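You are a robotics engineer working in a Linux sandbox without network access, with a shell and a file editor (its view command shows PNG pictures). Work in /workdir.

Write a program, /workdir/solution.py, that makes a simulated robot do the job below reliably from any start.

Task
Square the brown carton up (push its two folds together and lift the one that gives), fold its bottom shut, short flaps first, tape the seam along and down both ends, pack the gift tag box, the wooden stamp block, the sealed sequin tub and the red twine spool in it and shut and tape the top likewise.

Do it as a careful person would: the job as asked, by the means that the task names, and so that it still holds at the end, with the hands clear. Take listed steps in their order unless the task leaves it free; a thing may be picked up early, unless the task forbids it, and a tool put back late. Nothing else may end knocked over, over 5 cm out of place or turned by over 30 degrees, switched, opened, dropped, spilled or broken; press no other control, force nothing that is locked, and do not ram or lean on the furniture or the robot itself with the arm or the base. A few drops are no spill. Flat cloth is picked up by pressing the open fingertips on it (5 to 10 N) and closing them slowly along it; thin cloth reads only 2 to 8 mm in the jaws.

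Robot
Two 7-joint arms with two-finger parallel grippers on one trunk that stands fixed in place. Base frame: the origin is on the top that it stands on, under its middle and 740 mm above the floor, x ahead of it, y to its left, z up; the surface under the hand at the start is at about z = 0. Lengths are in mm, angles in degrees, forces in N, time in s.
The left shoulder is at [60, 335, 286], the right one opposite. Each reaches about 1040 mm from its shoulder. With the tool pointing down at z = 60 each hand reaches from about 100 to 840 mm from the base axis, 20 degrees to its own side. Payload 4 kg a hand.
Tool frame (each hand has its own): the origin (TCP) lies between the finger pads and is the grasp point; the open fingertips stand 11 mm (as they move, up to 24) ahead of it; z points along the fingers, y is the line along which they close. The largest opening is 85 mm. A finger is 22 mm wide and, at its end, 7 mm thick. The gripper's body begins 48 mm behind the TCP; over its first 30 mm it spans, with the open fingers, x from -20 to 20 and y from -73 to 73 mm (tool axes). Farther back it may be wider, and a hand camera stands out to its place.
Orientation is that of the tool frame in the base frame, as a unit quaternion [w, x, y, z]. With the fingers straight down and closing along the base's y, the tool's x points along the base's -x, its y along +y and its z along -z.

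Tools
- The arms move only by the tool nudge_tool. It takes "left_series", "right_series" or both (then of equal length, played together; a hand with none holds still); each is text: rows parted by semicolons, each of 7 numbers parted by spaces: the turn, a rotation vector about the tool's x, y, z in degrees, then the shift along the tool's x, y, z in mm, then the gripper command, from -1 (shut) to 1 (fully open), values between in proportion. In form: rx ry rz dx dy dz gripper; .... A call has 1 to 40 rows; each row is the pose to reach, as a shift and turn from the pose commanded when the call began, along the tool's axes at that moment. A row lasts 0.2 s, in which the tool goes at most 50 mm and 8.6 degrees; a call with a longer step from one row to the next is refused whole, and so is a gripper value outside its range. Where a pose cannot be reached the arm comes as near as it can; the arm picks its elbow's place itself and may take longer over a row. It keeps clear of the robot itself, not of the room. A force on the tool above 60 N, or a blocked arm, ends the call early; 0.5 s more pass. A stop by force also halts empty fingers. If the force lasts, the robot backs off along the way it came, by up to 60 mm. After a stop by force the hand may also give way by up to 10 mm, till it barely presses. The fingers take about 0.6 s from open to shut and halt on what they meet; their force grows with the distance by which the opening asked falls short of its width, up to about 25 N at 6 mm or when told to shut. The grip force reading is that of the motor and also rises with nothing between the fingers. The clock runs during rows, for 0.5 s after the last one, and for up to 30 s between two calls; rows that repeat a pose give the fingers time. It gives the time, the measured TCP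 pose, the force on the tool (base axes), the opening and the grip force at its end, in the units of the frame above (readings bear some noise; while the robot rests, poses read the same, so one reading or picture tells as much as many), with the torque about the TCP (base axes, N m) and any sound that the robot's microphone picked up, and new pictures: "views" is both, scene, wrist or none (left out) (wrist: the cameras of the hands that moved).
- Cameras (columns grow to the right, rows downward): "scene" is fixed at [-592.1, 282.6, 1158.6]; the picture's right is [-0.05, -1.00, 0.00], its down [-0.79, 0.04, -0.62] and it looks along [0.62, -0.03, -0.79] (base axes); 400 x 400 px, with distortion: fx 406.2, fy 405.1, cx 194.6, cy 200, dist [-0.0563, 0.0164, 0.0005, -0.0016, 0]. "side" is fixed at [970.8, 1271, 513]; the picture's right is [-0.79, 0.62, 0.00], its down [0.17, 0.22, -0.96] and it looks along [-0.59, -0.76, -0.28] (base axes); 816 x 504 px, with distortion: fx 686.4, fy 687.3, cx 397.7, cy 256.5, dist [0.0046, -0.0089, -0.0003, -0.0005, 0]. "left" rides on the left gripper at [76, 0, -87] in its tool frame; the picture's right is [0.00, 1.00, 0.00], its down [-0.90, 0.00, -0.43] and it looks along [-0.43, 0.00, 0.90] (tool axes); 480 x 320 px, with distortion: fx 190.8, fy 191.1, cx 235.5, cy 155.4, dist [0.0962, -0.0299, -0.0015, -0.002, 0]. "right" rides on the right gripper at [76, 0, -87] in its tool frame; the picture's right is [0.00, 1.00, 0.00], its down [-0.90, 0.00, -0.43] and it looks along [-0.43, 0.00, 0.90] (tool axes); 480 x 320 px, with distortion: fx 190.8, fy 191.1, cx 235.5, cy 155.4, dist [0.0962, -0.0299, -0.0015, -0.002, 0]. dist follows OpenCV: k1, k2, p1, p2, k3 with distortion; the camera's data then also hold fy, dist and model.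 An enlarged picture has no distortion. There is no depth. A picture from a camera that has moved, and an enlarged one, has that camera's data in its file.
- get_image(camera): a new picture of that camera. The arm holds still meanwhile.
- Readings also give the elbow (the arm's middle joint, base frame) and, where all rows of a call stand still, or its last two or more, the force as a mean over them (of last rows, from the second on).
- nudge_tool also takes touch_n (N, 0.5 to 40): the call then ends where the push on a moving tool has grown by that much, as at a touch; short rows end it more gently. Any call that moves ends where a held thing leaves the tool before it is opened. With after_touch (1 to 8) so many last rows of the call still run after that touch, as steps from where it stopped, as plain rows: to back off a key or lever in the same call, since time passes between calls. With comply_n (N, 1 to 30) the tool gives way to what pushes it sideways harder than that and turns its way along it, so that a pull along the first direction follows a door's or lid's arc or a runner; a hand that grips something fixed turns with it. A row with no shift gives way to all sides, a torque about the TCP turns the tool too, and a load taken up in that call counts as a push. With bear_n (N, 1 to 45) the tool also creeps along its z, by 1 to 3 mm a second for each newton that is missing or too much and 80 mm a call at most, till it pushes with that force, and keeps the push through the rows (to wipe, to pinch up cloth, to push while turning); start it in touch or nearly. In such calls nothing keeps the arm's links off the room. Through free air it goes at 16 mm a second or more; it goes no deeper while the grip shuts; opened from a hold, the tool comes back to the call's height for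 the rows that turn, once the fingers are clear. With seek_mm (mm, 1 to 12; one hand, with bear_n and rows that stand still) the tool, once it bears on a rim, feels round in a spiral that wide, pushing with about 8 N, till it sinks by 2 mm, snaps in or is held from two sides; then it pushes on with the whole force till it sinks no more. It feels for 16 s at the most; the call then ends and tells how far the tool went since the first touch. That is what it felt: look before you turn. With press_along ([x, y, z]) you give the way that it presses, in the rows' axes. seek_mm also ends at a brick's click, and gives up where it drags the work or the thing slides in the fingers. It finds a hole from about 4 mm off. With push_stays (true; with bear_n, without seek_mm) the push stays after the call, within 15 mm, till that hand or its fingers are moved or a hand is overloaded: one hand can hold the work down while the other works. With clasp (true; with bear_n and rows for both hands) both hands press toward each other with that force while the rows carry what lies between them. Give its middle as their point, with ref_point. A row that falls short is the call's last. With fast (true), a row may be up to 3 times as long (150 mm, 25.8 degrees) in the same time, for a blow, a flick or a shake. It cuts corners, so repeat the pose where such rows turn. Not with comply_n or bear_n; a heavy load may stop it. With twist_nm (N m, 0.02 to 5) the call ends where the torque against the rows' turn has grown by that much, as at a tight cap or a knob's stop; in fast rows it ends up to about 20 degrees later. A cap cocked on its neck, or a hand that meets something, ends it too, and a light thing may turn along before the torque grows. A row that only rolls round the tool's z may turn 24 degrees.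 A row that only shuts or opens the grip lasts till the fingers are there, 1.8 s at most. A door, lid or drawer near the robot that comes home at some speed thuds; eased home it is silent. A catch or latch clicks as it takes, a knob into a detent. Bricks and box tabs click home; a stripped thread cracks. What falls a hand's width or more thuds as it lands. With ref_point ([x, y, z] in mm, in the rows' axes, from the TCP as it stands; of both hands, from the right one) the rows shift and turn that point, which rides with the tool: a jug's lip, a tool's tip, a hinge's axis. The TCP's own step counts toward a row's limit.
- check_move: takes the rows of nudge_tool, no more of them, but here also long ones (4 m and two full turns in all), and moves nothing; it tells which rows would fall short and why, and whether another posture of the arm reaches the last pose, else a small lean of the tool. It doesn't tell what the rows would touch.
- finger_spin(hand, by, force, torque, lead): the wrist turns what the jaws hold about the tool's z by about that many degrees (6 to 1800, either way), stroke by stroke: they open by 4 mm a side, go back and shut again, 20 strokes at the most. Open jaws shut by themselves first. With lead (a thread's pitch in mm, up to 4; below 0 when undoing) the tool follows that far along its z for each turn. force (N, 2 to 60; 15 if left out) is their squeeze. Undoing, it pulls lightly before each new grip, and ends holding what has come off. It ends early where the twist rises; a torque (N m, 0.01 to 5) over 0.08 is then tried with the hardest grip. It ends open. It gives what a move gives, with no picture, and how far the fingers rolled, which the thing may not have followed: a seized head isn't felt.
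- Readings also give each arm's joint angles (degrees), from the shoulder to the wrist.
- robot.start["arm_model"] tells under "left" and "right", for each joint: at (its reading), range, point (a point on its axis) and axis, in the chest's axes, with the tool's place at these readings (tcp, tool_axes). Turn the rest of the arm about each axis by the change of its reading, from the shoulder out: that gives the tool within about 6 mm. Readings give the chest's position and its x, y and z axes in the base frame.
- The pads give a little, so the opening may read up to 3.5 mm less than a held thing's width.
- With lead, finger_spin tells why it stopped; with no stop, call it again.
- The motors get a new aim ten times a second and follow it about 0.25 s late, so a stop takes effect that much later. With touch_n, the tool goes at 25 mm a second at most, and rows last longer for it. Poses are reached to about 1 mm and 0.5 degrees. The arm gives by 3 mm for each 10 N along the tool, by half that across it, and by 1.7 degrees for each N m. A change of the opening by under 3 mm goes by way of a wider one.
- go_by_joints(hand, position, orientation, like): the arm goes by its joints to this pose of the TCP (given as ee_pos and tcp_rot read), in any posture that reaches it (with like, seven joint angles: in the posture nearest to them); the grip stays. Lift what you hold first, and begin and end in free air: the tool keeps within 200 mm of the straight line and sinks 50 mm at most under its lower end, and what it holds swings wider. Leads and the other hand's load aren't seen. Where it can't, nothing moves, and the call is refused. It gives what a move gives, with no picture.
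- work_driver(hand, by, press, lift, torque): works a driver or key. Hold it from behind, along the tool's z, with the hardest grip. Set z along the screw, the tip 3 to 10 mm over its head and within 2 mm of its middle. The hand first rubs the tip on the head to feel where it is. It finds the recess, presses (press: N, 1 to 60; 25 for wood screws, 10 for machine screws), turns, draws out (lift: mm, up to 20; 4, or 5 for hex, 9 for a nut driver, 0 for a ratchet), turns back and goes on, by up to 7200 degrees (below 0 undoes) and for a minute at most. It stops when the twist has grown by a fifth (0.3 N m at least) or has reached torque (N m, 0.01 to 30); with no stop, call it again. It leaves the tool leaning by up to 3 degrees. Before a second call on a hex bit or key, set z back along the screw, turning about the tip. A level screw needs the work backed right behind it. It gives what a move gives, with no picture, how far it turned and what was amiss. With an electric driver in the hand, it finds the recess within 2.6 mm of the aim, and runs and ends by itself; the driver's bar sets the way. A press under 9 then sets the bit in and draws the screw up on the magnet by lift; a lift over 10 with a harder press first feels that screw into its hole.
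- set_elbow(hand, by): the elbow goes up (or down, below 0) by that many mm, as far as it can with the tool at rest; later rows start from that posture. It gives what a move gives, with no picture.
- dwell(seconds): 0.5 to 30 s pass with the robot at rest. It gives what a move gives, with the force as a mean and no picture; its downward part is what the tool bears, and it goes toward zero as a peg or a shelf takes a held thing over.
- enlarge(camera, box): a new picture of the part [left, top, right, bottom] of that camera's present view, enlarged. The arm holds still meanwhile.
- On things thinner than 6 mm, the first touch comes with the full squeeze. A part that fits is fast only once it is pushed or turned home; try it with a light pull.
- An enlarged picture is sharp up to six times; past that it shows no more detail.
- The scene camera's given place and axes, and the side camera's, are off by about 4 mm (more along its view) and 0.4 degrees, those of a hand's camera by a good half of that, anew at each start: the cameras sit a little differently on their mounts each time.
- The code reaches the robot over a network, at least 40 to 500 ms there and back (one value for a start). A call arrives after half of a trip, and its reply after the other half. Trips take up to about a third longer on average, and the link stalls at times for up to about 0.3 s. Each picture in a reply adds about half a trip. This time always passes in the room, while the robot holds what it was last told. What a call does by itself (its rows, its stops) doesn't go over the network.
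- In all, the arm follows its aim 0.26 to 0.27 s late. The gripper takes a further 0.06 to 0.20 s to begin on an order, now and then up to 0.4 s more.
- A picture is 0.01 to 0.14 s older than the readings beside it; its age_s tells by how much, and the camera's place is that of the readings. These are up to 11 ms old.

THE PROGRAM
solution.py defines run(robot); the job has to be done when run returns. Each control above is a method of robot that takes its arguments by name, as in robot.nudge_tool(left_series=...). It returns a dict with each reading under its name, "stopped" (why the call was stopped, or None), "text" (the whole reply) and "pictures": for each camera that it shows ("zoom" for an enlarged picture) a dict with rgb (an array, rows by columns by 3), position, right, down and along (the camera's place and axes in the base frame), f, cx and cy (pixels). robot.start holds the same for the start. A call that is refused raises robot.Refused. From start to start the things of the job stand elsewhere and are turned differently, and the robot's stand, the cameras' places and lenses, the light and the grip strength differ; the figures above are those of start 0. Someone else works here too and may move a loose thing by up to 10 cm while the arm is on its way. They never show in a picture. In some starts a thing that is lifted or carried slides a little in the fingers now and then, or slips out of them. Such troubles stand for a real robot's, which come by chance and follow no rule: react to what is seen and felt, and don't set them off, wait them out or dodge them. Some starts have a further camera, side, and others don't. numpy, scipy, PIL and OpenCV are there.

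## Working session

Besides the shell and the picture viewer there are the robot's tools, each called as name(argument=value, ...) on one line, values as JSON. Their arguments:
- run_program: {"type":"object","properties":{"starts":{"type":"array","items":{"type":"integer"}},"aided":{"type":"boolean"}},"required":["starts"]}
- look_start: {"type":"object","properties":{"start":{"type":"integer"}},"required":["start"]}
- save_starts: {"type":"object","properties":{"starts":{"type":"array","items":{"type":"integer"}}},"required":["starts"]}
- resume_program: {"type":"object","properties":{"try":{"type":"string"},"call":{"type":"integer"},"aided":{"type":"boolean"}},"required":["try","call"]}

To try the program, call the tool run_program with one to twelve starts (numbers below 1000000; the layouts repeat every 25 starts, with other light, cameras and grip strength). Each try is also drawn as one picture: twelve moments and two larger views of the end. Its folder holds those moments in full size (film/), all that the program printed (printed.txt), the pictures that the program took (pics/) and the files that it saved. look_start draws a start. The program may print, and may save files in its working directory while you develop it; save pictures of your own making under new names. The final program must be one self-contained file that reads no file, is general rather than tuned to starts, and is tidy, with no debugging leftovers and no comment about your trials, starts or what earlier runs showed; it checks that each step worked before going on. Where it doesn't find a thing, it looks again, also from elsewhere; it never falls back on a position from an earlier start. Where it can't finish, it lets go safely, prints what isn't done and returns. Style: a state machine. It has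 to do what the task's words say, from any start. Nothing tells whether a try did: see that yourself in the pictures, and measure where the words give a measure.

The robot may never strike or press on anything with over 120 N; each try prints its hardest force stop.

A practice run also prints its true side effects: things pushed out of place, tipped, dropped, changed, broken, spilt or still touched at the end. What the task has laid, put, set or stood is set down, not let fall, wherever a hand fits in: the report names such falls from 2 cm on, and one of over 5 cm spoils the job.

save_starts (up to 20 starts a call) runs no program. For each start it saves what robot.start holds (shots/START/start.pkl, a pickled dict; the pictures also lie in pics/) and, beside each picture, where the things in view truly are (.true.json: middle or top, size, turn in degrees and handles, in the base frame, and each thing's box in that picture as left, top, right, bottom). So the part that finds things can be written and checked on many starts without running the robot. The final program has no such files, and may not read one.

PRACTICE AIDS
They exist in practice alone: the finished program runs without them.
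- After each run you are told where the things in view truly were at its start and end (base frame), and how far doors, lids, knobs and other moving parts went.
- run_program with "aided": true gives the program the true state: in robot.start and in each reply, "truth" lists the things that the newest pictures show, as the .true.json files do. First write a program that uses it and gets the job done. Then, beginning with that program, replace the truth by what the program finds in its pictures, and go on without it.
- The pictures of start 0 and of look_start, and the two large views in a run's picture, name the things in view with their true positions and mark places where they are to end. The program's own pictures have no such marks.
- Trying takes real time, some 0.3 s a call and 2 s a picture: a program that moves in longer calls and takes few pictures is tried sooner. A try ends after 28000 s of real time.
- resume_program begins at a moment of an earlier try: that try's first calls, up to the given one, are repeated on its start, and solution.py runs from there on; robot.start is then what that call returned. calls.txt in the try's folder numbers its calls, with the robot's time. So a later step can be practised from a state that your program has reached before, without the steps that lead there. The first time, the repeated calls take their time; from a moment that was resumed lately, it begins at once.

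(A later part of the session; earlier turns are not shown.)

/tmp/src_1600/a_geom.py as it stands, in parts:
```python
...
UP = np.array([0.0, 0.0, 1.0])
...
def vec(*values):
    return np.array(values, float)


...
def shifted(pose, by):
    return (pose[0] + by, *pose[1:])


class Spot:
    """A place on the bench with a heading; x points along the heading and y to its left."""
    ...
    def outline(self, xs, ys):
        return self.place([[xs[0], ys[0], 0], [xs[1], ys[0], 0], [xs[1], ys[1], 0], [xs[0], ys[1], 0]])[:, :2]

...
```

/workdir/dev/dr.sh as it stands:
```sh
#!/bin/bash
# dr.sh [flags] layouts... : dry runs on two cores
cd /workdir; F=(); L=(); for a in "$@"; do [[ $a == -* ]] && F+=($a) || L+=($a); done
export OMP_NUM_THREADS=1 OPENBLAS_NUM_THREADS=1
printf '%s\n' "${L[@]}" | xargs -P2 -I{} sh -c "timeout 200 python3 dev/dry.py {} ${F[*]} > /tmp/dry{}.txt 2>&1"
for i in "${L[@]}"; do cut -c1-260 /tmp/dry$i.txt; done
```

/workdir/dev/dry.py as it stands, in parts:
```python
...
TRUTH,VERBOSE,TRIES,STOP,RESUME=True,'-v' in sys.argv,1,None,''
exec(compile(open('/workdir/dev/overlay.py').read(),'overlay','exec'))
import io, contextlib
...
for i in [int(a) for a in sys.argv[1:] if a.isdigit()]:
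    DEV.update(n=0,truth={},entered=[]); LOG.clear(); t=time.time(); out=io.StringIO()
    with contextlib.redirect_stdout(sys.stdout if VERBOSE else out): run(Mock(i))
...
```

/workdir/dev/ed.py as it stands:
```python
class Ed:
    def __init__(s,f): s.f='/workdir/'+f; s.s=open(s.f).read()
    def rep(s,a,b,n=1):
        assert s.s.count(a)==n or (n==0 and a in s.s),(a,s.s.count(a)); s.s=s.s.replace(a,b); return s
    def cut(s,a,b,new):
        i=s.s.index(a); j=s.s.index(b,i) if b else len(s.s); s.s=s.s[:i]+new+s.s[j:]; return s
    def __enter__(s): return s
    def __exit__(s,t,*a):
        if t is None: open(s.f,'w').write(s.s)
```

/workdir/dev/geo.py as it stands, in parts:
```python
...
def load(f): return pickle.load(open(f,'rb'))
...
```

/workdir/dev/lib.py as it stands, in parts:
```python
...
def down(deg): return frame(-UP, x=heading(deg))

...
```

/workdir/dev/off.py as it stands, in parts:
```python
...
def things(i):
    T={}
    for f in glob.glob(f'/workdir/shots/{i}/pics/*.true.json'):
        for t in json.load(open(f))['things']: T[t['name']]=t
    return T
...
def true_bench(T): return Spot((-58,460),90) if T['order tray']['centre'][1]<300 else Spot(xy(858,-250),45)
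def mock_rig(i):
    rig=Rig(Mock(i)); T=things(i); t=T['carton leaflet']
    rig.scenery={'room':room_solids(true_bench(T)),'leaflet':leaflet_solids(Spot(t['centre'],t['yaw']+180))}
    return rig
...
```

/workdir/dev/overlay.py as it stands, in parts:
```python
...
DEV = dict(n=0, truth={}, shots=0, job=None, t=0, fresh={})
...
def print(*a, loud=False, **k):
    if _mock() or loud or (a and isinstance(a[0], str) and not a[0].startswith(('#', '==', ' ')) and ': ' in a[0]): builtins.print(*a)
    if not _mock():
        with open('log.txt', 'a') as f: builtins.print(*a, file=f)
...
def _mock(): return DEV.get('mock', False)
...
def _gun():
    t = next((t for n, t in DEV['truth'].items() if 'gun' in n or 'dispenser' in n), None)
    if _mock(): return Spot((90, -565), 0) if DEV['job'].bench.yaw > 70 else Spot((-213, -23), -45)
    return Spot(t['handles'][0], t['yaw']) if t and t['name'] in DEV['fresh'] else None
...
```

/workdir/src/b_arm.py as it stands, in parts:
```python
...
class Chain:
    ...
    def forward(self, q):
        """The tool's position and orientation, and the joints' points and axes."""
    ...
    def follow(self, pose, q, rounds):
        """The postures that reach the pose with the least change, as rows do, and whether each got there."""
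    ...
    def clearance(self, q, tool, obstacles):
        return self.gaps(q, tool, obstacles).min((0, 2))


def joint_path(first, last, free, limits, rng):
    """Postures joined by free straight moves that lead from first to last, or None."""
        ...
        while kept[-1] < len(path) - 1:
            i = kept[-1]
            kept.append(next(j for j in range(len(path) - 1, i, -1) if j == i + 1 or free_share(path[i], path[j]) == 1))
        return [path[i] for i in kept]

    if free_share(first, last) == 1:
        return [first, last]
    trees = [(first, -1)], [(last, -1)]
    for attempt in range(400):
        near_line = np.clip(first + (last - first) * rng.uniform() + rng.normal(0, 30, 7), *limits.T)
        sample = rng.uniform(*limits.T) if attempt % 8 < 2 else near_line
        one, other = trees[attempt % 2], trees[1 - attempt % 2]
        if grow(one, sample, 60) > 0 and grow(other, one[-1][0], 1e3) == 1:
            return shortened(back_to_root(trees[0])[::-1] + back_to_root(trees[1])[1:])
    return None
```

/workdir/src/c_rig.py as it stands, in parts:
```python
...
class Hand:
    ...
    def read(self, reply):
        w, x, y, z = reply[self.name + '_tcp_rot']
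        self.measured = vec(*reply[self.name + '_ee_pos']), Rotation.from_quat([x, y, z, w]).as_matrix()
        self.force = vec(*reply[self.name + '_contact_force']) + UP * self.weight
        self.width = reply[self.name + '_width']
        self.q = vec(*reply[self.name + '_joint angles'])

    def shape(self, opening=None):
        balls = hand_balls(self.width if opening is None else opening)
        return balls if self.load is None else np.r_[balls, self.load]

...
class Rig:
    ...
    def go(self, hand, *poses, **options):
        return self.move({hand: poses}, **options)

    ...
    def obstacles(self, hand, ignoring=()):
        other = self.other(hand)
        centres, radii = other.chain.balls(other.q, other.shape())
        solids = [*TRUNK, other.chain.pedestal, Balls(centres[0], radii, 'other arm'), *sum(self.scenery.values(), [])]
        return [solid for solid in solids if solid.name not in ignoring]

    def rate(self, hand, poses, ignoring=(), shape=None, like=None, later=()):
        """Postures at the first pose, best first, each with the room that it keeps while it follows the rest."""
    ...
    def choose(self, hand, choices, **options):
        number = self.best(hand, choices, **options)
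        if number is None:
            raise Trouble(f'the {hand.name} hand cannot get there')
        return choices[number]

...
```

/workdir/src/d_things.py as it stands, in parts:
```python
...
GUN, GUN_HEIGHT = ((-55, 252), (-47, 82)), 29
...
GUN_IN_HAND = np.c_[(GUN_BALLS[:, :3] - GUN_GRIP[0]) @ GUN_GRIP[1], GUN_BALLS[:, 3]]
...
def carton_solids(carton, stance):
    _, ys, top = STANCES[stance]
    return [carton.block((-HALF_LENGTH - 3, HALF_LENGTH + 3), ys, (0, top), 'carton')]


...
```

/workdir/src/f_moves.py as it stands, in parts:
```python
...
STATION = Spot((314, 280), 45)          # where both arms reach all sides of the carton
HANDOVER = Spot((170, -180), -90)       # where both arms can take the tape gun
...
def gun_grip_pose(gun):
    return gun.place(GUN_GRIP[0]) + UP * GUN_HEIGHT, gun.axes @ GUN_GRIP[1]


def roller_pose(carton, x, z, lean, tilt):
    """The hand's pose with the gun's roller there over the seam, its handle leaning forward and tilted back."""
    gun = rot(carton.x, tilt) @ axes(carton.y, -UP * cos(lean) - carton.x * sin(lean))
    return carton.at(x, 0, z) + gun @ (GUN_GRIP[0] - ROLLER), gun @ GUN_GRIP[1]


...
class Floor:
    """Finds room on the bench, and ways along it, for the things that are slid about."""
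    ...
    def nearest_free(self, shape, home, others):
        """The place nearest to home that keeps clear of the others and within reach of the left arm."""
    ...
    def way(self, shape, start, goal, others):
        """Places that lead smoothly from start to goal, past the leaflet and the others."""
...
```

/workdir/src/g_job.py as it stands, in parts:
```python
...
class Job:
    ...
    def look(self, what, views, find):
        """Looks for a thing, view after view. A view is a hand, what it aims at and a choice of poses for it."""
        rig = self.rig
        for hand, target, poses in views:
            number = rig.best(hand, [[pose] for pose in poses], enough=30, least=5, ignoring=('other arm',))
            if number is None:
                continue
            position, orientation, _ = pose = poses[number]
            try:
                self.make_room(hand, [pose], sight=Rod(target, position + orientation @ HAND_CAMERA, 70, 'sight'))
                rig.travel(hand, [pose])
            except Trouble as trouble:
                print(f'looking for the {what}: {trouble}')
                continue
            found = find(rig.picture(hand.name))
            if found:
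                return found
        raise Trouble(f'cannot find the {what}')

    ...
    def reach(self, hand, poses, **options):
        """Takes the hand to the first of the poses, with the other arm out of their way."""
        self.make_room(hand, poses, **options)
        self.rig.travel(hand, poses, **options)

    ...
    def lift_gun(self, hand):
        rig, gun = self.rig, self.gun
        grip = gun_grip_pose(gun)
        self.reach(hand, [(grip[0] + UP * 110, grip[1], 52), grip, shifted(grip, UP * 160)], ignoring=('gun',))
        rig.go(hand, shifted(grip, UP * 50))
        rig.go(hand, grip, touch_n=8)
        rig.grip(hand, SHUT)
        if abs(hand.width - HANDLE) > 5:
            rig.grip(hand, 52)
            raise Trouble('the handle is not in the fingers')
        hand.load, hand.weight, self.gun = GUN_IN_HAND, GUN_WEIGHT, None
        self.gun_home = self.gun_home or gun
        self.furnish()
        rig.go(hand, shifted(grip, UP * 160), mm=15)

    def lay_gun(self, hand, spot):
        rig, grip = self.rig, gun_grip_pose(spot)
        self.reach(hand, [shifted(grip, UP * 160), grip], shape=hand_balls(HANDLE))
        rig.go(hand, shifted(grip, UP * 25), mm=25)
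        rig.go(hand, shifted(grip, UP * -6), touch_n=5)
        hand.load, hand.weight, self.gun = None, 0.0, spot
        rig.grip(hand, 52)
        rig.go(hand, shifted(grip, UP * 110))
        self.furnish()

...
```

run_program(starts=[104,105,106,122,123,116,108,101], aided=true)

```text
start 104: the program ran to its end; ended at 39 s after 18 calls; force stops 0; side effects: none; picture: runs/062_start104/film.png
truly, at the start (base frame, mm): brown carton middle [118.0, 186.0, 2.0], turned -123.0 degrees; gift tag box middle [426.0, 335.0, 20.0], turned -138.0 degrees; brown carton inside top [80.0, 210.0, 79.0], turned -123.0 degrees; wooden stamp block middle [354.0, 496.0, 16.0], turned -145.0 degrees; sealed sequin tub middle [285.0, 433.0, 29.0], turned -141.0 degrees; red twine spool middle [365.0, 395.0, 34.0], turned 39.0 degrees; carton leaflet middle [277.0, -33.0, 133.0], turned -124.0 degrees; order tray middle [370.0, 405.0, 5.0], turned -141.0 degrees; brown carton back top flap middle [110.0, 12.0, 11.0], turned to 0.0 degrees (shut 90.0, open 0.0)
truly, at the end (base frame, mm): brown carton middle [118.0, 186.0, 2.0], turned -123.0 degrees; gift tag box middle [426.0, 335.0, 20.0], turned -138.0 degrees; wooden stamp block middle [354.0, 496.0, 16.0], turned -145.0 degrees; sealed sequin tub middle [285.0, 433.0, 29.0], turned -141.0 degrees; red twine spool middle [365.0, 395.0, 34.0], turned 39.0 degrees; brown carton back bottom flap middle [-39.0, 109.0, 11.0], turned to 0.0 degrees (shut 90.0, open 0.0); brown carton right bottom flap middle [-55.0, 78.0, 4.0], turned to -0.0 degrees (shut 90.0, open 0.0); carton leaflet middle [290.0, -50.0, 133.0], turned -129.0 degrees; brown carton back wall middle [36.0, 61.0, 11.0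], turned to 178.0 degrees (shut 90.0, open 0.0); teal tape gun middle [-142.0, -91.0, 29.0], turned -39.0 degrees; brown carton front bottom flap middle [43.0, 235.0, 2.0], turned to 0.0 degrees (shut 90.0, open 0.0); brown carton back top flap middle [110.0, 12.0, 11.0], turned to 0.0 degrees (shut 90.0, open 0.0); brown carton left bottom flap middle [66.0, 262.0, 8.0], turned to 0.0 degrees (shut 90.0, open 0.0); brown carton left wall middle [137.0, 216.0, 8.0], turned to 2.0 degrees (shut 90.0, open 0.0); brown carton front top flap middle [192.0, 138.0, 2.0], turned to 0.0 degrees (shut 90.0, open 0.0); brown carton left top flap middle [208.0, 169.0, 8.0], turned to 0.0 degrees (shut 90.0, open 0.0)
truly, parts that move: brown carton back top flap turns from 90 (shut) to 0 (open) degrees: 0 at the start, 0 to 0 on the way, 0 at the end; brown carton left top flap turns from 90 (shut) to 0 (open) degrees: 0 at the start, 0 to 0 on the way, 0 at the end; brown carton left wall turns from 90 (shut) to 0 (open) degrees: 2 at the start, 2 to 2 on the way, 2 at the end; brown carton front top flap turns from 90 (shut) to 0 (open) degrees: 0 at the start, 0 to 0 on the way, 0 at the end; brown carton left bottom flap turns from 90 (shut) to 0 (open) degrees: 0 at the start, 0 to 0 on the way, 0 at the end; brown carton front bottom flap turns from 90 (shut) to 0 (open) degrees: 0 at the start, 0 to 0 on the way, 0 at the end; brown carton back wall turns from 90 (shut) to 0 (open) degrees: 178 at the start, 178 to 178 on the way, 178 at the end; brown carton back bottom flap turns from 90 (shut) to 0 (open) degrees: 0 at the start, 0 to 0 on the way, 0 at the end
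== over at call 18, t 38 clear_tray

start 105: the program ran to its end; ended at 34 s after 22 calls; force stops 0; side effects: none; picture: runs/062_start105/film.png
truly, at the start (base frame, mm): brown carton middle [88.0, 186.0, 2.0], turned -140.0 degrees; gift tag box middle [466.0, 504.0, 20.0], turned -71.0 degrees; brown carton inside top [59.0, 220.0, 79.0], turned -140.0 degrees; wooden stamp block middle [291.0, 501.0, 16.0], turned -78.0 degrees; sealed sequin tub middle [321.0, 413.0, 29.0], turned -74.0 degrees; red twine spool middle [387.0, 471.0, 34.0], turned 106.0 degrees; order tray middle [380.0, 480.0, 5.0], turned -74.0 degrees; carton leaflet middle [293.0, -11.0, 133.0], turned -128.0 degrees
truly, at the end (base frame, mm): brown carton middle [88.0, 186.0, 2.0], turned -140.0 degrees; gift tag box middle [466.0, 504.0, 20.0], turned -71.0 degrees; brown carton inside top [59.0, 220.0, 79.0], turned -140.0 degrees; wooden stamp block middle [291.0, 501.0, 16.0], turned -78.0 degrees; sealed sequin tub middle [321.0, 413.0, 29.0], turned -74.0 degrees; red twine spool middle [387.0, 471.0, 34.0], turned 106.0 degrees; brown carton back bottom flap middle [-84.0, 157.0, 11.0], turned to 0.0 degrees (shut 90.0, open 0.0); brown carton back wall middle [-26.0, 89.0, 11.0], turned to 178.0 degrees (shut 90.0, open 0.0); brown carton right bottom flap middle [-108.0, 131.0, 4.0], turned to -0.0 degrees (shut 90.0, open 0.0); carton leaflet middle [303.0, -24.0, 133.0], turned -132.0 degrees; teal tape gun middle [-204.0, -42.0, 29.0], turned -28.0 degrees; brown carton back top flap middle [31.0, 22.0, 11.0], turned to 0.0 degrees (shut 90.0, open 0.0); brown carton front bottom flap middle [30.0, 254.0, 2.0], turned to 0.0 degrees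 (shut 90.0, open 0.0); brown carton left bottom flap middle [60.0, 274.0, 8.0], turned to 0.0 degrees (shut 90.0, open 0.0); brown carton left wall middle [115.0, 209.0, 8.0], turned to 2.0 degrees (shut 90.0, open 0.0); brown carton front top flap middle [145.0, 119.0, 2.0], turned to 0.0 degrees (shut 90.0, open 0.0)
truly, parts that move: brown carton left top flap turns from 90 (shut) to 0 (open) degrees: 0 at the start, 0 to 0 on the way, 0 at the end; brown carton left wall turns from 90 (shut) to 0 (open) degrees: 2 at the start, 2 to 2 on the way, 2 at the end; brown carton front top flap turns from 90 (shut) to 0 (open) degrees: 0 at the start, 0 to 0 on the way, 0 at the end; brown carton left bottom flap turns from 90 (shut) to 0 (open) degrees: 0 at the start, 0 to 0 on the way, 0 at the end; brown carton front bottom flap turns from 90 (shut) to 0 (open) degrees: 0 at the start, 0 to 0 on the way, 0 at the end; brown carton back top flap turns from 90 (shut) to 0 (open) degrees: 0 at the start, 0 to 0 on the way, 0 at the end; brown carton back wall turns from 90 (shut) to 0 (open) degrees: 178 at the start, 178 to 178 on the way, 178 at the end; brown carton back bottom flap turns from 90 (shut) to 0 (open) degrees: 0 at the start, 0 to 0 on the way, 0 at the end
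== over at call 22, t 33 clear_tray

start 106: the program ran to its end; ended at 19 s after 9 calls; force stops 0; side effects: none; picture: runs/062_start106/film.png
truly, at the start (base frame, mm): gift tag box middle [340.0, 172.0, 20.0], turned -140.0 degrees; brown carton inside top [121.0, -122.0, 79.0], turned -100.0 degrees; wooden stamp block middle [274.0, 335.0, 16.0], turned -147.0 degrees; sealed sequin tub middle [203.0, 275.0, 29.0], turned -143.0 degrees; red twine spool middle [281.0, 234.0, 34.0], turned 37.0 degrees; carton leaflet middle [461.0, -212.0, 133.0], turned -97.0 degrees; brown carton left top flap middle [255.0, -111.0, 8.0], turned to 0.0 degrees (shut 90.0, open 0.0); brown carton front top flap middle [252.0, -146.0, 2.0], turned to 0.0 degrees (shut 90.0, open 0.0); order tray middle [286.0, 244.0, 5.0], turned -143.0 degrees; brown carton back top flap middle [226.0, -293.0, 11.0], turned to 0.0 degrees (shut 90.0, open 0.0); brown carton left wall middle [171.0, -96.0, 8.0], turned to 2.0 degrees (shut 90.0, open 0.0); brown carton right top flap middle [215.0, -327.0, 4.0], turned to -0.0 degrees (shut 90.0, open 0.0); brown carton back wall middle [138.0, -278.0, 11.0], turned to 178.0 degrees (shut 90.0, open 0.0); brown carton right wall middle [132.0, -312.0, 4.0], turned to 2.0 degrees (shut 90.0, open 0.0)
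truly, at the end (base frame, mm): brown carton middle [165.0, -130.0, 2.0], turned -100.0 degrees; gift tag box middle [340.0, 172.0, 20.0], turned -140.0 degrees; brown carton inside top [121.0, -122.0, 79.0], turned -100.0 degrees; wooden stamp block middle [274.0, 335.0, 16.0], turned -147.0 degrees; sealed sequin tub middle [203.0, 275.0, 29.0], turned -143.0 degrees; red twine spool middle [281.0, 234.0, 34.0], turned 37.0 degrees; teal tape gun middle [177.0, -548.0, 29.0], turned -8.0 degrees; brown carton right wall middle [132.0, -312.0, 4.0], turned to 2.0 degrees (shut 90.0, open 0.0); brown carton right top flap middle [215.0, -327.0, 4.0], turned to -0.0 degrees (shut 90.0, open 0.0); brown carton right bottom flap middle [48.0, -297.0, 4.0], turned to -0.0 degrees (shut 90.0, open 0.0); brown carton back wall middle [138.0, -278.0, 11.0], turned to 178.0 degrees (shut 90.0, open 0.0); order tray middle [286.0, 244.0, 5.0], turned -143.0 degrees; brown carton back top flap middle [226.0, -293.0, 11.0], turned to 0.0 degrees (shut 90.0, open 0.0); brown carton back bottom flap middle [51.0, -262.0, 11.0], turned to 0.0 degrees (shut 90.0, open 0.0)
truly, parts that move: brown carton left top flap turns from 90 (shut) to 0 (open) degrees: 0 at the start, 0 to 0 on the way, 0 at the end; brown carton front top flap turns from 90 (shut) to 0 (open) degrees: 0 at the start, 0 to 0 on the way, 0 at the end; brown carton back top flap turns from 90 (shut) to 0 (open) degrees: 0 at the start, 0 to 0 on the way, 0 at the end; brown carton left wall turns from 90 (shut) to 0 (open) degrees: 2 at the start, 2 to 2 on the way, 2 at the end; brown carton right top flap turns from 90 (shut) to 0 (open) degrees: -0 at the start, -0 to -0 on the way, -0 at the end; brown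 carton back wall turns from 90 (shut) to 0 (open) degrees: 178 at the start, 178 to 178 on the way, 178 at the end; brown carton right wall turns from 90 (shut) to 0 (open) degrees: 2 at the start, 2 to 2 on the way, 2 at the end; brown carton right bottom flap turns from 90 (shut) to 0 (open) degrees: -0 at the start, -0 to -0 on the way, -0 at the end
== over at call 9, t 18 clear_tray

start 122: the program ran to its end; ended at 37 s after 24 calls; force stops 0; side effects: none; picture: runs/062_start122/film.png
truly, at the start (base frame, mm): brown carton middle [69.0, 178.0, 2.0], turned -135.0 degrees; gift tag box middle [413.0, 431.0, 20.0], turned -124.0 degrees; brown carton inside top [37.0, 209.0, 79.0], turned -135.0 degrees; wooden stamp block middle [304.0, 569.0, 16.0], turned -131.0 degrees; sealed sequin tub middle [252.0, 491.0, 29.0], turned -127.0 degrees; red twine spool middle [339.0, 474.0, 34.0], turned 53.0 degrees; carton leaflet middle [309.0, -20.0, 133.0], turned -117.0 degrees; order tray middle [341.0, 485.0, 5.0], turned -127.0 degrees
truly, at the end (base frame, mm): brown carton middle [69.0, 178.0, 2.0], turned -135.0 degrees; gift tag box middle [413.0, 431.0, 20.0], turned -124.0 degrees; brown carton inside top [37.0, 209.0, 79.0], turned -135.0 degrees; wooden stamp block middle [304.0, 569.0, 16.0], turned -131.0 degrees; sealed sequin tub middle [252.0, 491.0, 29.0], turned -127.0 degrees; red twine spool middle [339.0, 474.0, 34.0], turned 53.0 degrees; brown carton back bottom flap middle [-100.0, 133.0, 11.0], turned to 0.0 degrees (shut 90.0, open 0.0); brown carton back wall middle [-36.0, 71.0, 11.0], turned to 178.0 degrees (shut 90.0, open 0.0); carton leaflet middle [328.0, -36.0, 133.0], turned -122.0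 degrees; brown carton back top flap middle [27.0, 8.0, 11.0], turned to 0.0 degrees (shut 90.0, open 0.0); teal tape gun middle [-178.0, -69.0, 29.0], turned -41.0 degrees; brown carton front bottom flap middle [6.0, 240.0, 2.0], turned to 0.0 degrees (shut 90.0, open 0.0); brown carton left bottom flap middle [33.0, 262.0, 8.0], turned to 0.0 degrees (shut 90.0, open 0.0); brown carton left wall middle [94.0, 203.0, 8.0], turned to 2.0 degrees (shut 90.0, open 0.0); brown carton front top flap middle [132.0, 115.0, 2.0], turned to 0.0 degrees (shut 90.0, open 0.0); brown carton left top flap middle [154.0, 143.0, 8.0], turned to 0.0 degrees (shut 90.0, open 0.0)
truly, parts that move: brown carton left top flap turns from 90 (shut) to 0 (open) degrees: 0 at the start, 0 to 0 on the way, 0 at the end; brown carton left wall turns from 90 (shut) to 0 (open) degrees: 2 at the start, 2 to 2 on the way, 2 at the end; brown carton front top flap turns from 90 (shut) to 0 (open) degrees: 0 at the start, 0 to 0 on the way, 0 at the end; brown carton left bottom flap turns from 90 (shut) to 0 (open) degrees: 0 at the start, 0 to 0 on the way, 0 at the end; brown carton front bottom flap turns from 90 (shut) to 0 (open) degrees: 0 at the start, 0 to 0 on the way, 0 at the end; brown carton back top flap turns from 90 (shut) to 0 (open) degrees: 0 at the start, 0 to 0 on the way, 0 at the end; brown carton back wall turns from 90 (shut) to 0 (open) degrees: 178 at the start, 178 to 178 on the way, 178 at the end; brown carton back bottom flap turns from 90 (shut) to 0 (open) degrees: 0 at the start, 0 to 0 on the way, 0 at the end
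== over at call 24, t 36 clear_tray

start 123: the program ran to its end; ended at 20 s after 10 calls; force stops 0; side effects: none; picture: runs/062_start123/film.png
truly, at the start (base frame, mm): brown carton middle [151.0, -161.0, 2.0], turned -84.0 degrees; gift tag box middle [289.0, 165.0, 20.0], turned 177.0 degrees; brown carton inside top [106.0, -165.0, 79.0], turned -84.0 degrees; wooden stamp block middle [352.0, 329.0, 16.0], turned 170.0 degrees; sealed sequin tub middle [259.0, 334.0, 29.0], turned 174.0 degrees; red twine spool middle [288.0, 251.0, 34.0], turned -6.0 degrees; carton leaflet middle [408.0, -210.0, 133.0], turned -78.0 degrees; order tray middle [299.0, 255.0, 5.0], turned 174.0 degrees; brown carton front top flap middle [239.0, -152.0, 2.0], turned to 0.0 degrees (shut 90.0, open 0.0); brown carton left top flap middle [232.0, -118.0, 8.0], turned to 0.0 degrees (shut 90.0, open 0.0); brown carton back top flap middle [254.0, -301.0, 11.0], turned to 0.0 degrees (shut 90.0, open 0.0); brown carton left wall middle [147.0, -126.0, 8.0], turned to 2.0 degrees (shut 90.0, open 0.0)
truly, at the end (base frame, mm): brown carton middle [151.0, -161.0, 2.0], turned -84.0 degrees; gift tag box middle [289.0, 165.0, 20.0], turned 177.0 degrees; brown carton inside top [106.0, -165.0, 79.0], turned -84.0 degrees; wooden stamp block middle [352.0, 329.0, 16.0], turned 170.0 degrees; sealed sequin tub middle [259.0, 334.0, 29.0], turned 174.0 degrees; red twine spool middle [288.0, 251.0, 34.0], turned -6.0 degrees; teal tape gun middle [122.0, -553.0, 29.0], turned -5.0 degrees; brown carton right bottom flap middle [84.0, -354.0, 4.0], turned to -0.0 degrees (shut 90.0, open 0.0); brown carton right wall middle [169.0, -345.0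, 4.0], turned to 2.0 degrees (shut 90.0, open 0.0); brown carton back bottom flap middle [77.0, -319.0, 11.0], turned to 0.0 degrees (shut 90.0, open 0.0); brown carton back wall middle [166.0, -310.0, 11.0], turned to 178.0 degrees (shut 90.0, open 0.0); order tray middle [299.0, 255.0, 5.0], turned 174.0 degrees; brown carton back top flap middle [254.0, -301.0, 11.0], turned to 0.0 degrees (shut 90.0, open 0.0)
truly, parts that move: brown carton front top flap turns from 90 (shut) to 0 (open) degrees: 0 at the start, 0 to 0 on the way, 0 at the end; brown carton left top flap turns from 90 (shut) to 0 (open) degrees: 0 at the start, 0 to 0 on the way, 0 at the end; brown carton back top flap turns from 90 (shut) to 0 (open) degrees: 0 at the start, 0 to 0 on the way, 0 at the end; brown carton left wall turns from 90 (shut) to 0 (open) degrees: 2 at the start, 2 to 2 on the way, 2 at the end; brown carton back bottom flap turns from 90 (shut) to 0 (open) degrees: 0 at the start, 0 to 0 on the way, 0 at the end; brown carton back wall turns from 90 (shut) to 0 (open) degrees: 178 at the start, 178 to 178 on the way, 178 at the end; brown carton right bottom flap turns from 90 (shut) to 0 (open) degrees: -0 at the start, -0 to -0 on the way, -0 at the end; brown carton right wall turns from 90 (shut) to 0 (open) degrees: 2 at the start, 2 to 2 on the way, 2 at the end
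== over at call 10, t 19 clear_tray

start 116: the program ran to its end; ended at 47 s after 24 calls; force stops 0; side effects: none; picture: runs/062_start116/film.png
truly, at the start (base frame, mm): brown carton middle [101.0, 151.0, 2.0], turned -147.0 degrees; gift tag box middle [472.0, 479.0, 20.0], turned -65.0 degrees; brown carton inside top [76.0, 189.0, 79.0], turned -147.0 degrees; wooden stamp block middle [297.0, 459.0, 16.0], turned -72.0 degrees; sealed sequin tub middle [336.0, 374.0, 29.0], turned -68.0 degrees; red twine spool middle [397.0, 439.0, 34.0], turned 112.0 degrees; carton leaflet middle [293.0, -38.0, 133.0], turned -122.0 degrees; order tray middle [388.0, 446.0, 5.0], turned -68.0 degrees
truly, at the end (base frame, mm): brown carton middle [101.0, 151.0, 2.0], turned -147.0 degrees; gift tag box middle [472.0, 479.0, 20.0], turned -65.0 degrees; brown carton inside top [76.0, 189.0, 79.0], turned -147.0 degrees; wooden stamp block middle [297.0, 459.0, 16.0], turned -72.0 degrees; sealed sequin tub middle [336.0, 374.0, 29.0], turned -68.0 degrees; red twine spool middle [397.0, 439.0, 34.0], turned 112.0 degrees; brown carton back bottom flap middle [-74.0, 145.0, 11.0], turned to 0.0 degrees (shut 90.0, open 0.0); carton leaflet middle [304.0, -50.0, 133.0], turned -126.0 degrees; brown carton right bottom flap middle [-101.0, 123.0, 4.0], turned to -0.0 degrees (shut 90.0, open 0.0); brown carton back wall middle [-26.0, 70.0, 11.0], turned to 178.0 degrees (shut 90.0, open 0.0); brown carton back top flap middle [22.0, -5.0, 11.0], turned to 0.0 degrees (shut 90.0, open 0.0); teal tape gun middle [-151.0, -108.0, 29.0], turned -37.0 degrees; brown carton front bottom flap middle [53.0, 226.0, 2.0], turned to 0.0 degrees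 (shut 90.0, open 0.0); brown carton left bottom flap middle [84.0, 242.0, 8.0], turned to 0.0 degrees (shut 90.0, open 0.0); brown carton left wall middle [130.0, 170.0, 8.0], turned to 2.0 degrees (shut 90.0, open 0.0); brown carton front top flap middle [148.0, 76.0, 2.0], turned to 0.0 degrees (shut 90.0, open 0.0)
truly, parts that move: brown carton left wall turns from 90 (shut) to 0 (open) degrees: 2 at the start, 2 to 2 on the way, 2 at the end; brown carton left top flap turns from 90 (shut) to 0 (open) degrees: 0 at the start, 0 to 0 on the way, 0 at the end; brown carton left bottom flap turns from 90 (shut) to 0 (open) degrees: 0 at the start, 0 to 0 on the way, 0 at the end; brown carton front top flap turns from 90 (shut) to 0 (open) degrees: 0 at the start, 0 to 0 on the way, 0 at the end; brown carton front bottom flap turns from 90 (shut) to 0 (open) degrees: 0 at the start, 0 to 0 on the way, 0 at the end; brown carton back wall turns from 90 (shut) to 0 (open) degrees: 178 at the start, 178 to 178 on the way, 178 at the end; brown carton back top flap turns from 90 (shut) to 0 (open) degrees: 0 at the start, 0 to 0 on the way, 0 at the end; brown carton back bottom flap turns from 90 (shut) to 0 (open) degrees: 0 at the start, 0 to 0 on the way, 0 at the end
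== over at call 24, t 46 clear_tray

start 108: the program ran to its end; ended at 38 s after 25 calls; force stops 0; side effects: none; picture: runs/062_start108/film.png
truly, at the start (base frame, mm): brown carton middle [111.0, 192.0, 2.0], turned -133.0 degrees; gift tag box middle [288.0, 459.0, 20.0], turned 130.0 degrees; brown carton inside top [79.0, 223.0, 79.0], turned -133.0 degrees; wooden stamp block middle [451.0, 526.0, 16.0], turned 123.0 degrees; sealed sequin tub middle [391.0, 597.0, 29.0], turned 127.0 degrees; red twine spool middle [350.0, 518.0, 34.0], turned -53.0 degrees; order tray middle [360.0, 513.0, 5.0], turned 127.0 degrees; carton leaflet middle [321.0, 36.0, 133.0], turned -137.0 degrees
truly, at the end (base frame, mm): brown carton middle [111.0, 192.0, 2.0], turned -133.0 degrees; gift tag box middle [288.0, 459.0, 20.0], turned 130.0 degrees; brown carton inside top [79.0, 223.0, 79.0], turned -133.0 degrees; wooden stamp block middle [451.0, 526.0, 16.0], turned 123.0 degrees; sealed sequin tub middle [391.0, 597.0, 29.0], turned 127.0 degrees; red twine spool middle [350.0, 518.0, 34.0], turned -53.0 degrees; brown carton back bottom flap middle [-56.0, 143.0, 11.0], turned to 0.0 degrees (shut 90.0, open 0.0); brown carton back wall middle [9.0, 82.0, 11.0], turned to 178.0 degrees (shut 90.0, open 0.0); teal tape gun middle [-168.0, -82.0, 29.0], turned -49.0 degrees; brown carton back top flap middle [75.0, 22.0, 11.0], turned to 0.0 degrees (shut 90.0, open 0.0); carton leaflet middle [325.0, 29.0, 133.0], turned -139.0 degrees; brown carton front bottom flap middle [46.0, 253.0, 2.0], turned to 0.0 degrees (shut 90.0, open 0.0); brown carton left bottom flap middle [73.0, 276.0, 8.0], turned to 0.0 degrees (shut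 90.0, open 0.0); brown carton left wall middle [135.0, 218.0, 8.0], turned to 2.0 degrees (shut 90.0, open 0.0); brown carton front top flap middle [176.0, 132.0, 2.0], turned to 0.0 degrees (shut 90.0, open 0.0); brown carton left top flap middle [197.0, 160.0, 8.0], turned to 0.0 degrees (shut 90.0, open 0.0)
truly, parts that move: brown carton left top flap turns from 90 (shut) to 0 (open) degrees: 0 at the start, 0 to 0 on the way, 0 at the end; brown carton left wall turns from 90 (shut) to 0 (open) degrees: 2 at the start, 2 to 2 on the way, 2 at the end; brown carton front top flap turns from 90 (shut) to 0 (open) degrees: 0 at the start, 0 to 0 on the way, 0 at the end; brown carton left bottom flap turns from 90 (shut) to 0 (open) degrees: 0 at the start, 0 to 0 on the way, 0 at the end; brown carton front bottom flap turns from 90 (shut) to 0 (open) degrees: 0 at the start, 0 to 0 on the way, 0 at the end; brown carton back top flap turns from 90 (shut) to 0 (open) degrees: 0 at the start, 0 to 0 on the way, 0 at the end; brown carton back wall turns from 90 (shut) to 0 (open) degrees: 178 at the start, 178 to 178 on the way, 178 at the end; brown carton back bottom flap turns from 90 (shut) to 0 (open) degrees: 0 at the start, 0 to 0 on the way, 0 at the end
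== over at call 25, t 37 clear_tray

start 101: the program ran to its end; ended at 19 s after 12 calls; force stops 0; side effects: none; picture: runs/062_start101/film.png
truly, at the start (base frame, mm): brown carton middle [158.0, 198.0, 2.0], turned -152.0 degrees; gift tag box middle [536.0, 421.0, 20.0], turned -93.0 degrees; brown carton inside top [137.0, 237.0, 79.0], turned -152.0 degrees; wooden stamp block middle [372.0, 485.0, 16.0], turned -100.0 degrees; sealed sequin tub middle [367.0, 392.0, 29.0], turned -96.0 degrees; red twine spool middle [450.0, 421.0, 34.0], turned 84.0 degrees; order tray middle [446.0, 431.0, 5.0], turned -96.0 degrees; carton leaflet middle [313.0, -52.0, 133.0], turned -124.0 degrees; brown carton left bottom flap middle [150.0, 289.0, 8.0], turned to 0.0 degrees (shut 90.0, open 0.0); brown carton left wall middle [189.0, 214.0, 8.0], turned to 2.0 degrees (shut 90.0, open 0.0)
truly, at the end (base frame, mm): brown carton middle [158.0, 198.0, 2.0], turned -152.0 degrees; gift tag box middle [536.0, 421.0, 20.0], turned -93.0 degrees; brown carton inside top [137.0, 237.0, 79.0], turned -152.0 degrees; wooden stamp block middle [372.0, 485.0, 16.0], turned -100.0 degrees; sealed sequin tub middle [367.0, 392.0, 29.0], turned -96.0 degrees; red twine spool middle [450.0, 421.0, 34.0], turned 84.0 degrees; carton leaflet middle [313.0, -52.0, 133.0], turned -124.0 degrees; brown carton right bottom flap middle [-45.0, 187.0, 4.0], turned to -0.0 degrees (shut 90.0, open 0.0); brown carton back wall middle [25.0, 128.0, 11.0], turned to 178.0 degrees (shut 90.0, open 0.0); brown carton back bottom flap middle [-16.0, 207.0, 11.0], turned to 0.0 degrees (shut 90.0, open 0.0); teal tape gun middle [-109.0, -74.0, 29.0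], turned -45.0 degrees; brown carton back top flap middle [66.0, 49.0, 11.0], turned to 0.0 degrees (shut 90.0, open 0.0); brown carton front bottom flap middle [117.0, 276.0, 2.0], turned to 0.0 degrees (shut 90.0, open 0.0); brown carton front top flap middle [199.0, 119.0, 2.0], turned to 0.0 degrees (shut 90.0, open 0.0); brown carton left wall middle [189.0, 214.0, 8.0], turned to 2.0 degrees (shut 90.0, open 0.0); brown carton left bottom flap middle [150.0, 289.0, 8.0], turned to 0.0 degrees (shut 90.0, open 0.0)
truly, parts that move: brown carton left bottom flap turns from 90 (shut) to 0 (open) degrees: 0 at the start, 0 to 0 on the way, 0 at the end; brown carton left wall turns from 90 (shut) to 0 (open) degrees: 2 at the start, 2 to 2 on the way, 2 at the end; brown carton left top flap turns from 90 (shut) to 0 (open) degrees: 0 at the start, 0 to 0 on the way, 0 at the end; brown carton front top flap turns from 90 (shut) to 0 (open) degrees: 0 at the start, 0 to 0 on the way, 0 at the end; brown carton front bottom flap turns from 90 (shut) to 0 (open) degrees: 0 at the start, 0 to 0 on the way, 0 at the end; brown carton right bottom flap turns from 90 (shut) to 0 (open) degrees: -0 at the start, -0 to -0 on the way, -0 at the end; brown carton back wall turns from 90 (shut) to 0 (open) degrees: 178 at the start, 178 to 178 on the way, 178 at the end; brown carton back bottom flap turns from 90 (shut) to 0 (open) degrees: 0 at the start, 0 to 0 on the way, 0 at the end
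== over at call 12, t 18 clear_tray
```

```bash
cd /workdir && python3 - <<'E'
exec(open('/workdir/dev/ed.py').read())
import glob,pickle
G={}
for f in sorted(glob.glob('runs/0*/v*_gun.pkl')):
    v=pickle.load(open(f,'rb')); t=v['truth'].get('teal tape gun')
    if t: G[int(f.split('start')[1].split('/')[0])%25]=(t['handles'][0][:2],t['yaw'])
print(G); pickle.dump(G,open('dev/guns.pkl','wb'))
with Ed('dev/overlay.py') as e:
    e.rep("    if _mock(): return Spot((90, -565), 0) if","    if _mock() and DEV.get('gun'): return Spot(*DEV['gun'])\n    if _mock(): return Spot((90, -565), 0) if")
with Ed('dev/dry.py') as e:
    e.rep("DEV.update(n=0,","DEV.update(gun=pickle.load(open('/workdir/dev/guns.pkl','rb')).get(i),n=0,")
with Ed('src/f_moves.py') as e:
    e.rep("def roller_pose(",'''def gun_lifts(gun):
    """Ways up from the bench for the hand with the gun: straight, or first out from under what stands over it."""
    grip = gun_grip_pose(gun)
    return [[shifted(grip, gun.x * x + gun.y * y + UP * z) for x, y, z in ((0, 0, 0), (0, 0, 15), (*out, 25), (*out, 160))]
            for out in ((0, 0), (0, -30), (-50, 0), (-30, -50), (0, 30))]


def roller_pose(''')
with Ed('src/g_job.py') as e:
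    e.rep("        rig.go(hand, shifted(grip, UP * 160), mm=15)\n","        rig.go(hand, *rig.choose(hand, gun_lifts(gun), enough=15, least=-30, like=hand.q)[1:], mm=15)\n")
    e.cut("        rig, grip = self.rig, gun_grip_pose(spot)","        rig.go(hand, shifted(grip, UP * -6)",'''        rig = self.rig
        ways = [way[::-1] for way in gun_lifts(spot)]
        *down, grip = rig.choose(hand, ways, enough=15, least=-30, ignoring=('other arm',))
        self.reach(hand, down)
        rig.go(hand, *down[1:], mm=20)
''')
E
dev/dr.sh 6 23 1 4 16 22
```

```text
{13: ([-213.0, -24.0], -45.0), 1: ([-188.0, -21.0], -45.0), 4: ([-225.0, -47.0], -39.0), 5: ([-295.0, -14.0], -28.0), 6: ([82.0, -552.0], -8.0), 8: ([-242.0, -22.0], -49.0), 16: ([-235.0, -65.0], -37.0), 22: ([-260.0, -20.0], -41.0), 23: ([27.0, -563.0], -5.0)}
6 cpu 19 ['bring_gun: no free way for the right arm', 'Given up. Done: []', '== over at call 119, t 266 bring_gun']
   travel:183 < travel:33 < reach:128 < lay_gun:235 < bring_gun:470 < enter:31 < enter:64 < run:21
23 cpu 38 ['bring_gun: no free way for the right arm', 'Given up. Done: []', '== over at call 141, t 307 bring_gun']
   travel:183 < travel:33 < reach:128 < lay_gun:235 < bring_gun:470 < enter:31 < enter:64 < run:21
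1 cpu 38 ['tilt 0', 'tilt 0', '== over at call 384, t 823 finish']
   place_flat left room 40 t 20 calls 9 
4 cpu 38 ['tilt 0', 'tilt 0', '== over at call 405, t 853 finish']

16 cpu 36 ['tilt 0', 'tilt 0', '== over at call 414, t 866 finish']

22 cpu 32 ['tilt 0', 'tilt 0', '== over at call 422, t 866 finish']
   place_flat right room 9 t 9 calls 4 9 other arm ball 16 step 7/15 [ -79  -33 -165   97  -11   51 -127]
```

```bash
cd /workdir && python3 dev/dry.py 6 -v -a | grep -A25 'bring_gun at' | cut -c1-170; python3 dev/dry.py 23 -v -a | grep -A40 'bring_gun at' | cut -c1-170 | grep -v '^#[0-9]* t[0-9]* g'
```

```text
== bring_gun at call 109, t 249
#110 t253 n r [-399.   245.4  194. ] F [0. 0. 0.] w52 [ 48 -39 -93 130 139 -96  30]  
#111 t255 g r [-399.   245.4  194. ] F [0. 0. 0.] w52 [  34  -21 -122  131  144  -79   11]  
#112 t257 n r [-331.8  447.6  221. ] F [0. 0. 0.] w52 [  69  -20 -140  131  142  -84  -11]  
#114 t258 n r [-314.3  472.3  141. ] F [0. 0. 0.] w52 [  68  -34 -145  139  130  -72    4]  
#115 t260 g r [-314.3  472.3  141. ] F [0. 0. 0.] w52 [  78  -39 -130  139  129  -81   10]  
#116 t261 n r [-314.3  472.3   81. ] F [0. 0. 0.] w52 [  74  -51 -135  140  120  -77   22]  
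#117 t262 n r [-314.3  472.3   31. ] F [0. 0. 0.] w52 [  71  -61 -140  139  112  -75   30]  
#118 t263 n r [-314.3  472.3   31. ] F [0. 0. 0.] w0 [  71  -61 -140  139  112  -75   30]  
#119 t266 n r [-313.8  471.9  191. ] F [0.  0.  4.3] w0 [  83  -29 -126  136  135  -84   -1]  
bring_gun: no free way for the right arm
Given up. Done: []
== over at call 119, t 266 bring_gun
6 cpu 13 []
   survey left room 43 t 4 calls 2 
   seek_gun right room 50 t 13 calls 3 
   clear_tray left room 50 t 4 calls 2 
   clear_tray left room 22 t 11 calls 2 
   clear_tray left room 50 t 6 calls 4 
   place_flat right room 50 t 13 calls 3 
   place_flat left room 45 t 5 calls 2 
   place_flat right room 18 t 8 calls 4 
   place_flat right room 50 t 3 calls 1 
   place_flat left room 50 t 4 calls 2 
   square_up left room 50 t 4 calls 2 
   square_up right room 12 t 4 calls 2 
== bring_gun at call 132, t 291
#133 t297 n r [-398.4  382.5  219.8] F [0. 0. 0.] w52 [  34  -21 -169  122  150  -81  -10]  
#135 t300 n r [-379.   417.2  221. ] F [0. 0. 0.] w52 [  60  -25 -146  121  145  -88  -10]  
#137 t301 n r [-359.7  440.2  141. ] F [0. 0. 0.] w52 [  60  -36 -149  129  137  -76    0]  
#138 t302 n r [-359.7  440.2   81. ] F [0. 0. 0.] w52 [  58  -46 -152  130  131  -69   10]  
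#139 t303 n r [-359.7  440.2   31. ] F [0. 0. 0.] w52 [  56  -55 -155  129  125  -65   16]  
#140 t304 n r [-359.7  440.2   31. ] F [0. 0. 0.] w0 [  56  -55 -155  129  125  -65   16]  
#141 t307 n r [-359.3  439.9  191. ] F [0.  0.  4.3] w0 [  62  -28 -148  127  142  -82   -8]  
bring_gun: no free way for the right arm
Given up. Done: []
== over at call 141, t 307 bring_gun
23 cpu 24 []
   survey left room 41 t 5 calls 3 
   seek_gun right room 50 t 13 calls 3 
   clear_tray left room 50 t 4 calls 2 
   clear_tray left room 50 t 2 calls 1 
   clear_tray left room 50 t 4 calls 2 
   place_flat right room 50 t 11 calls 2 
   place_flat right room 37 t 2 calls 1 
   place_flat left room 19 t 6 calls 1 
   place_flat left room 50 t 16 calls 4 
   place_flat right room 50 t 4 calls 2 
   place_flat right room 45 t 4 calls 2 
   place_flat left room 16 t 10 calls 4 
   place_flat left room 50 t 2 calls 1 
   place_flat left room 50 t 7 calls 3 
   place_flat right room 49 t 5 calls 2 
   place_flat right room 50 t 2 calls 1 
   place_flat left room 50 t 4 calls 2 
   square_up left room 50 t 2 calls 1 
   square_up right room 12 t 2 calls 1 
   roll left room 50 t 2 calls 1 
   roll left room 45 t 5 calls 3 
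   roll right room 24 t 14 calls 6 
   fold_short left room 39 t 5 calls 2 
   fold_short left room 40 t 4 calls 1 
   fold_short right room 50 t 4 calls 1 
   fold_long left room 39 t 5 calls 3 
   fold_long left room 50 t 5 calls 2 
   fold_long right room 50 t 8 calls 3 
```

```bash
cd /workdir && cat > dev/x5.py <<'E'
exec(open('/workdir/dev/off.py').read())
rig=mock_rig(6); h=rig.right; h.q=vec(83,-29,-126,136,135,-84,-1); h.load=GUN_IN_HAND; h.width=21
rig.left.q=vec(-0.4, 25.7, 38.5, 84.1, -16.2, 75.8, -139.9)
rig.scenery['c']=carton_solids(STATION,'bottom up')
T=things(6); t=T['carton leaflet']; F=Floor(true_bench(T),Spot(t['centre'],t['yaw']+180),[vec(60,335,0),vec(60,-335,0)])
g=F.nearest_free(GUN,HANDOVER,[STATION.outline((-170, 170), (-130, 150))]); print(g.centre,g.yaw)
down=gun_lifts(g)[0][::-1][:-1]
R=rig.rate(h,down)
for q,r in R[:12]: print(q.round(),round(r))
obs=rig.obstacles(h); shape=h.shape()
print(h.chain.clearance(np.array([h.q,R[0][0]]),shape,obs))
for goal,_ in R[:3]:
  for m in (22,8):
    def free(q): return (h.chain.clearance(q,shape,obs)>m)&(h.chain.forward(q)[0][:,2]<680)
    t=time.time(); p=joint_path(h.q,goal,free,h.chain.limits*.97,rig.rng); print(m,time.time()-t,p and np.array(p).round())
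E
python3 dev/x5.py
```

```text
[ 170. -180.    0.] -90.0
[ -85.  -33. -144.  117.    7.   79. -150.] 21
[67.1 20.8]
22 1.1391091346740723 None
8 0.9791584014892578 None
```

```bash
cd /workdir && sed -i 's/for attempt in range(400):/for attempt in range(ATT):/' src/b_arm.py && cat >> dev/x5.py <<'E'
ATT=4000
for goal in (R[0][0], vec(-85,-33,-144,117,-173,-79,30),vec(46,46,-54,100,23,104,157)):
  goal=h.chain.follow(down[0],goal,20)[0][0]; print(goal.round(),h.chain.clearance(goal,shape,obs))
  for m in (14,14,14):
    def free(q): return (h.chain.clearance(q,shape,obs)>m)&(h.chain.forward(q)[0][:,2]<680)
    t=time.time(); p=joint_path(h.q,goal,free,h.chain.limits*.97,rig.rng); print(m,time.time()-t,p and np.array(p).round())
E
sed -i '1a ATT=10' dev/x5.py; python3 dev/x5.py;  sed -i 's/for attempt in range(ATT):/for attempt in range(400):/' src/b_arm.py
```

```text
[ 170. -180.    0.] -90.0
[ -85.  -33. -144.  117.    7.   79. -150.] 21
[67.1 20.8]
22 0.038428306579589844 None
8 0.038359880447387695 None
[ -85.  -33. -144.  117.    7.   79. -150.] [20.8]
14 4.394438743591309 [[  83.  -29. -126.  136.  135.  -84.   -1.]
 [  43.   -7.  -95.  118.  125.  -86.    7.]
 [  28.  -13. -158.  115.   17.   74.  -92.]
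 [ -30.  -14. -108.  129.    3.   73. -108.]
 [ -85.  -33. -144.  117.    7.   79. -150.]]
14 4.990898132324219 [[  83.  -29. -126.  136.  135.  -84.   -1.]
 [  52.  -29. -104.  119.  127.  -52.   -4.]
 [  26.   40.  -96.  121.  104.  -83.  -29.]
 [  10.   60.  -94.  116.  102.  -79.  -48.]
 [ -17.   53.  -74.  112.   99.  -72.  -46.]
 [ -29.  -22.  -88.   97.   15.   49. -113.]
 [ -85.  -33. -144.  117.    7.   79. -150.]]
14 5.7480316162109375 [[  83.  -29. -126.  136.  135.  -84.   -1.]
 [  65.  -31. -119.  122.  116.  -54.  -24.]
 [  32.  -26. -156.   81.   24.   93. -125.]
 [   8.   -7. -162.  117.   32.  103. -135.]
 [ -24.  -14. -138.  132.   43.   83. -149.]
 [ -45.  -25. -122.  131.   37.   74. -151.]
 [ -85.  -33. -144.  117.    7.   79. -150.]]
[ -85.  -33. -144.  118. -173.  -79.   30.] [20.8]
14 6.689626932144165 [[  83.  -29. -126.  136.  135.  -84.   -1.]
 [  45.  -28. -110.  121.  112.  -60.  -25.]
 [  33.  -76. -167.  130. -142. -102.   28.]
 [ -25.  -50. -159.  125. -140. -105.   24.]
 [ -30.   -9. -145.  132.  -92.  -99.   -2.]
 [ -41.  -10. -141.  131.  -99.  -97.   -5.]
 [ -85.  -33. -144.  118. -173.  -79.   30.]]
14 6.319092750549316 [[  83.  -29. -126.  136.  135.  -84.   -1.]
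 [  44.  -21.  -81.  115.  124.  -87.   16.]
 [  19.  -28. -162.  138.  -69.  -99.    1.]
 [  43.  -61. -130.   97. -112. -104.    8.]
 [  12.  -17.  -90.  117. -150.  -87.   27.]
 [ -24.   -8. -120.  121. -141.  -75.   27.]
 [ -85.  -33. -144.  118. -173.  -79.   30.]]
14 6.951977014541626 [[  83.  -29. -126.  136.  135.  -84.   -1.]
 [  38.   -5.  -85.  109.  119.  -88.   -2.]
 [  21.  -34. -138.  130.  -60.  -99.   28.]
 [  33.  -32. -146.  130.  -79. -106.   28.]
 [  34.  -35. -148.  131.  -91. -111.   21.]
 [  35.  -43. -129.  141. -102. -113.   19.]
 [  -8.  -11. -106.  125.  -78.  -76.    6.]
 [ -85.  -33. -144.  118. -173.  -79.   30.]]
[ 36.  42. -55. 117.  26.  93. 158.] [20.9]
14 0.9143407344818115 [[  83.  -29. -126.  136.  135.  -84.   -1.]
 [  45.   29.  -87.  122.   13.   65.  147.]
 [  38.   32.  -81.  122.   16.   66.  147.]
 [  41.   29.  -77.  117.   22.   71.  143.]
 [  47.   24.  -67.  106.   34.   83.  134.]
 [  41.   35.  -57.  112.   32.   91.  147.]
 [  36.   42.  -55.  117.   26.   93.  158.]]
14 0.5951976776123047 [[  83.  -29. -126.  136.  135.  -84.   -1.]
 [  48.  -24. -100.  133.  107.  -59.   16.]
 [  49.   10.  -84.  121.    3.   59.   96.]
 [  42.   17.  -72.  118.   -5.   78.  107.]
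 [  37.   31.  -66.  112.   29.   77.  114.]
 [  39.   33.  -65.  116.   37.   78.  120.]
 [  40.   34.  -67.  119.   40.   79.  122.]
 [  41.   35.  -69.  121.   41.   79.  125.]
 [  38.   40.  -61.  117.   36.   81.  149.]
 [  36.   42.  -55.  117.   26.   93.  158.]]
14 1.550117015838623 [[  83.  -29. -126.  136.  135.  -84.   -1.]
 [  74.    3.  -93.  114.   28.   58.  122.]
 [  60.   19.  -69.  130.   46.   97.  161.]
 [  36.   42.  -55.  117.   26.   93.  158.]]
```

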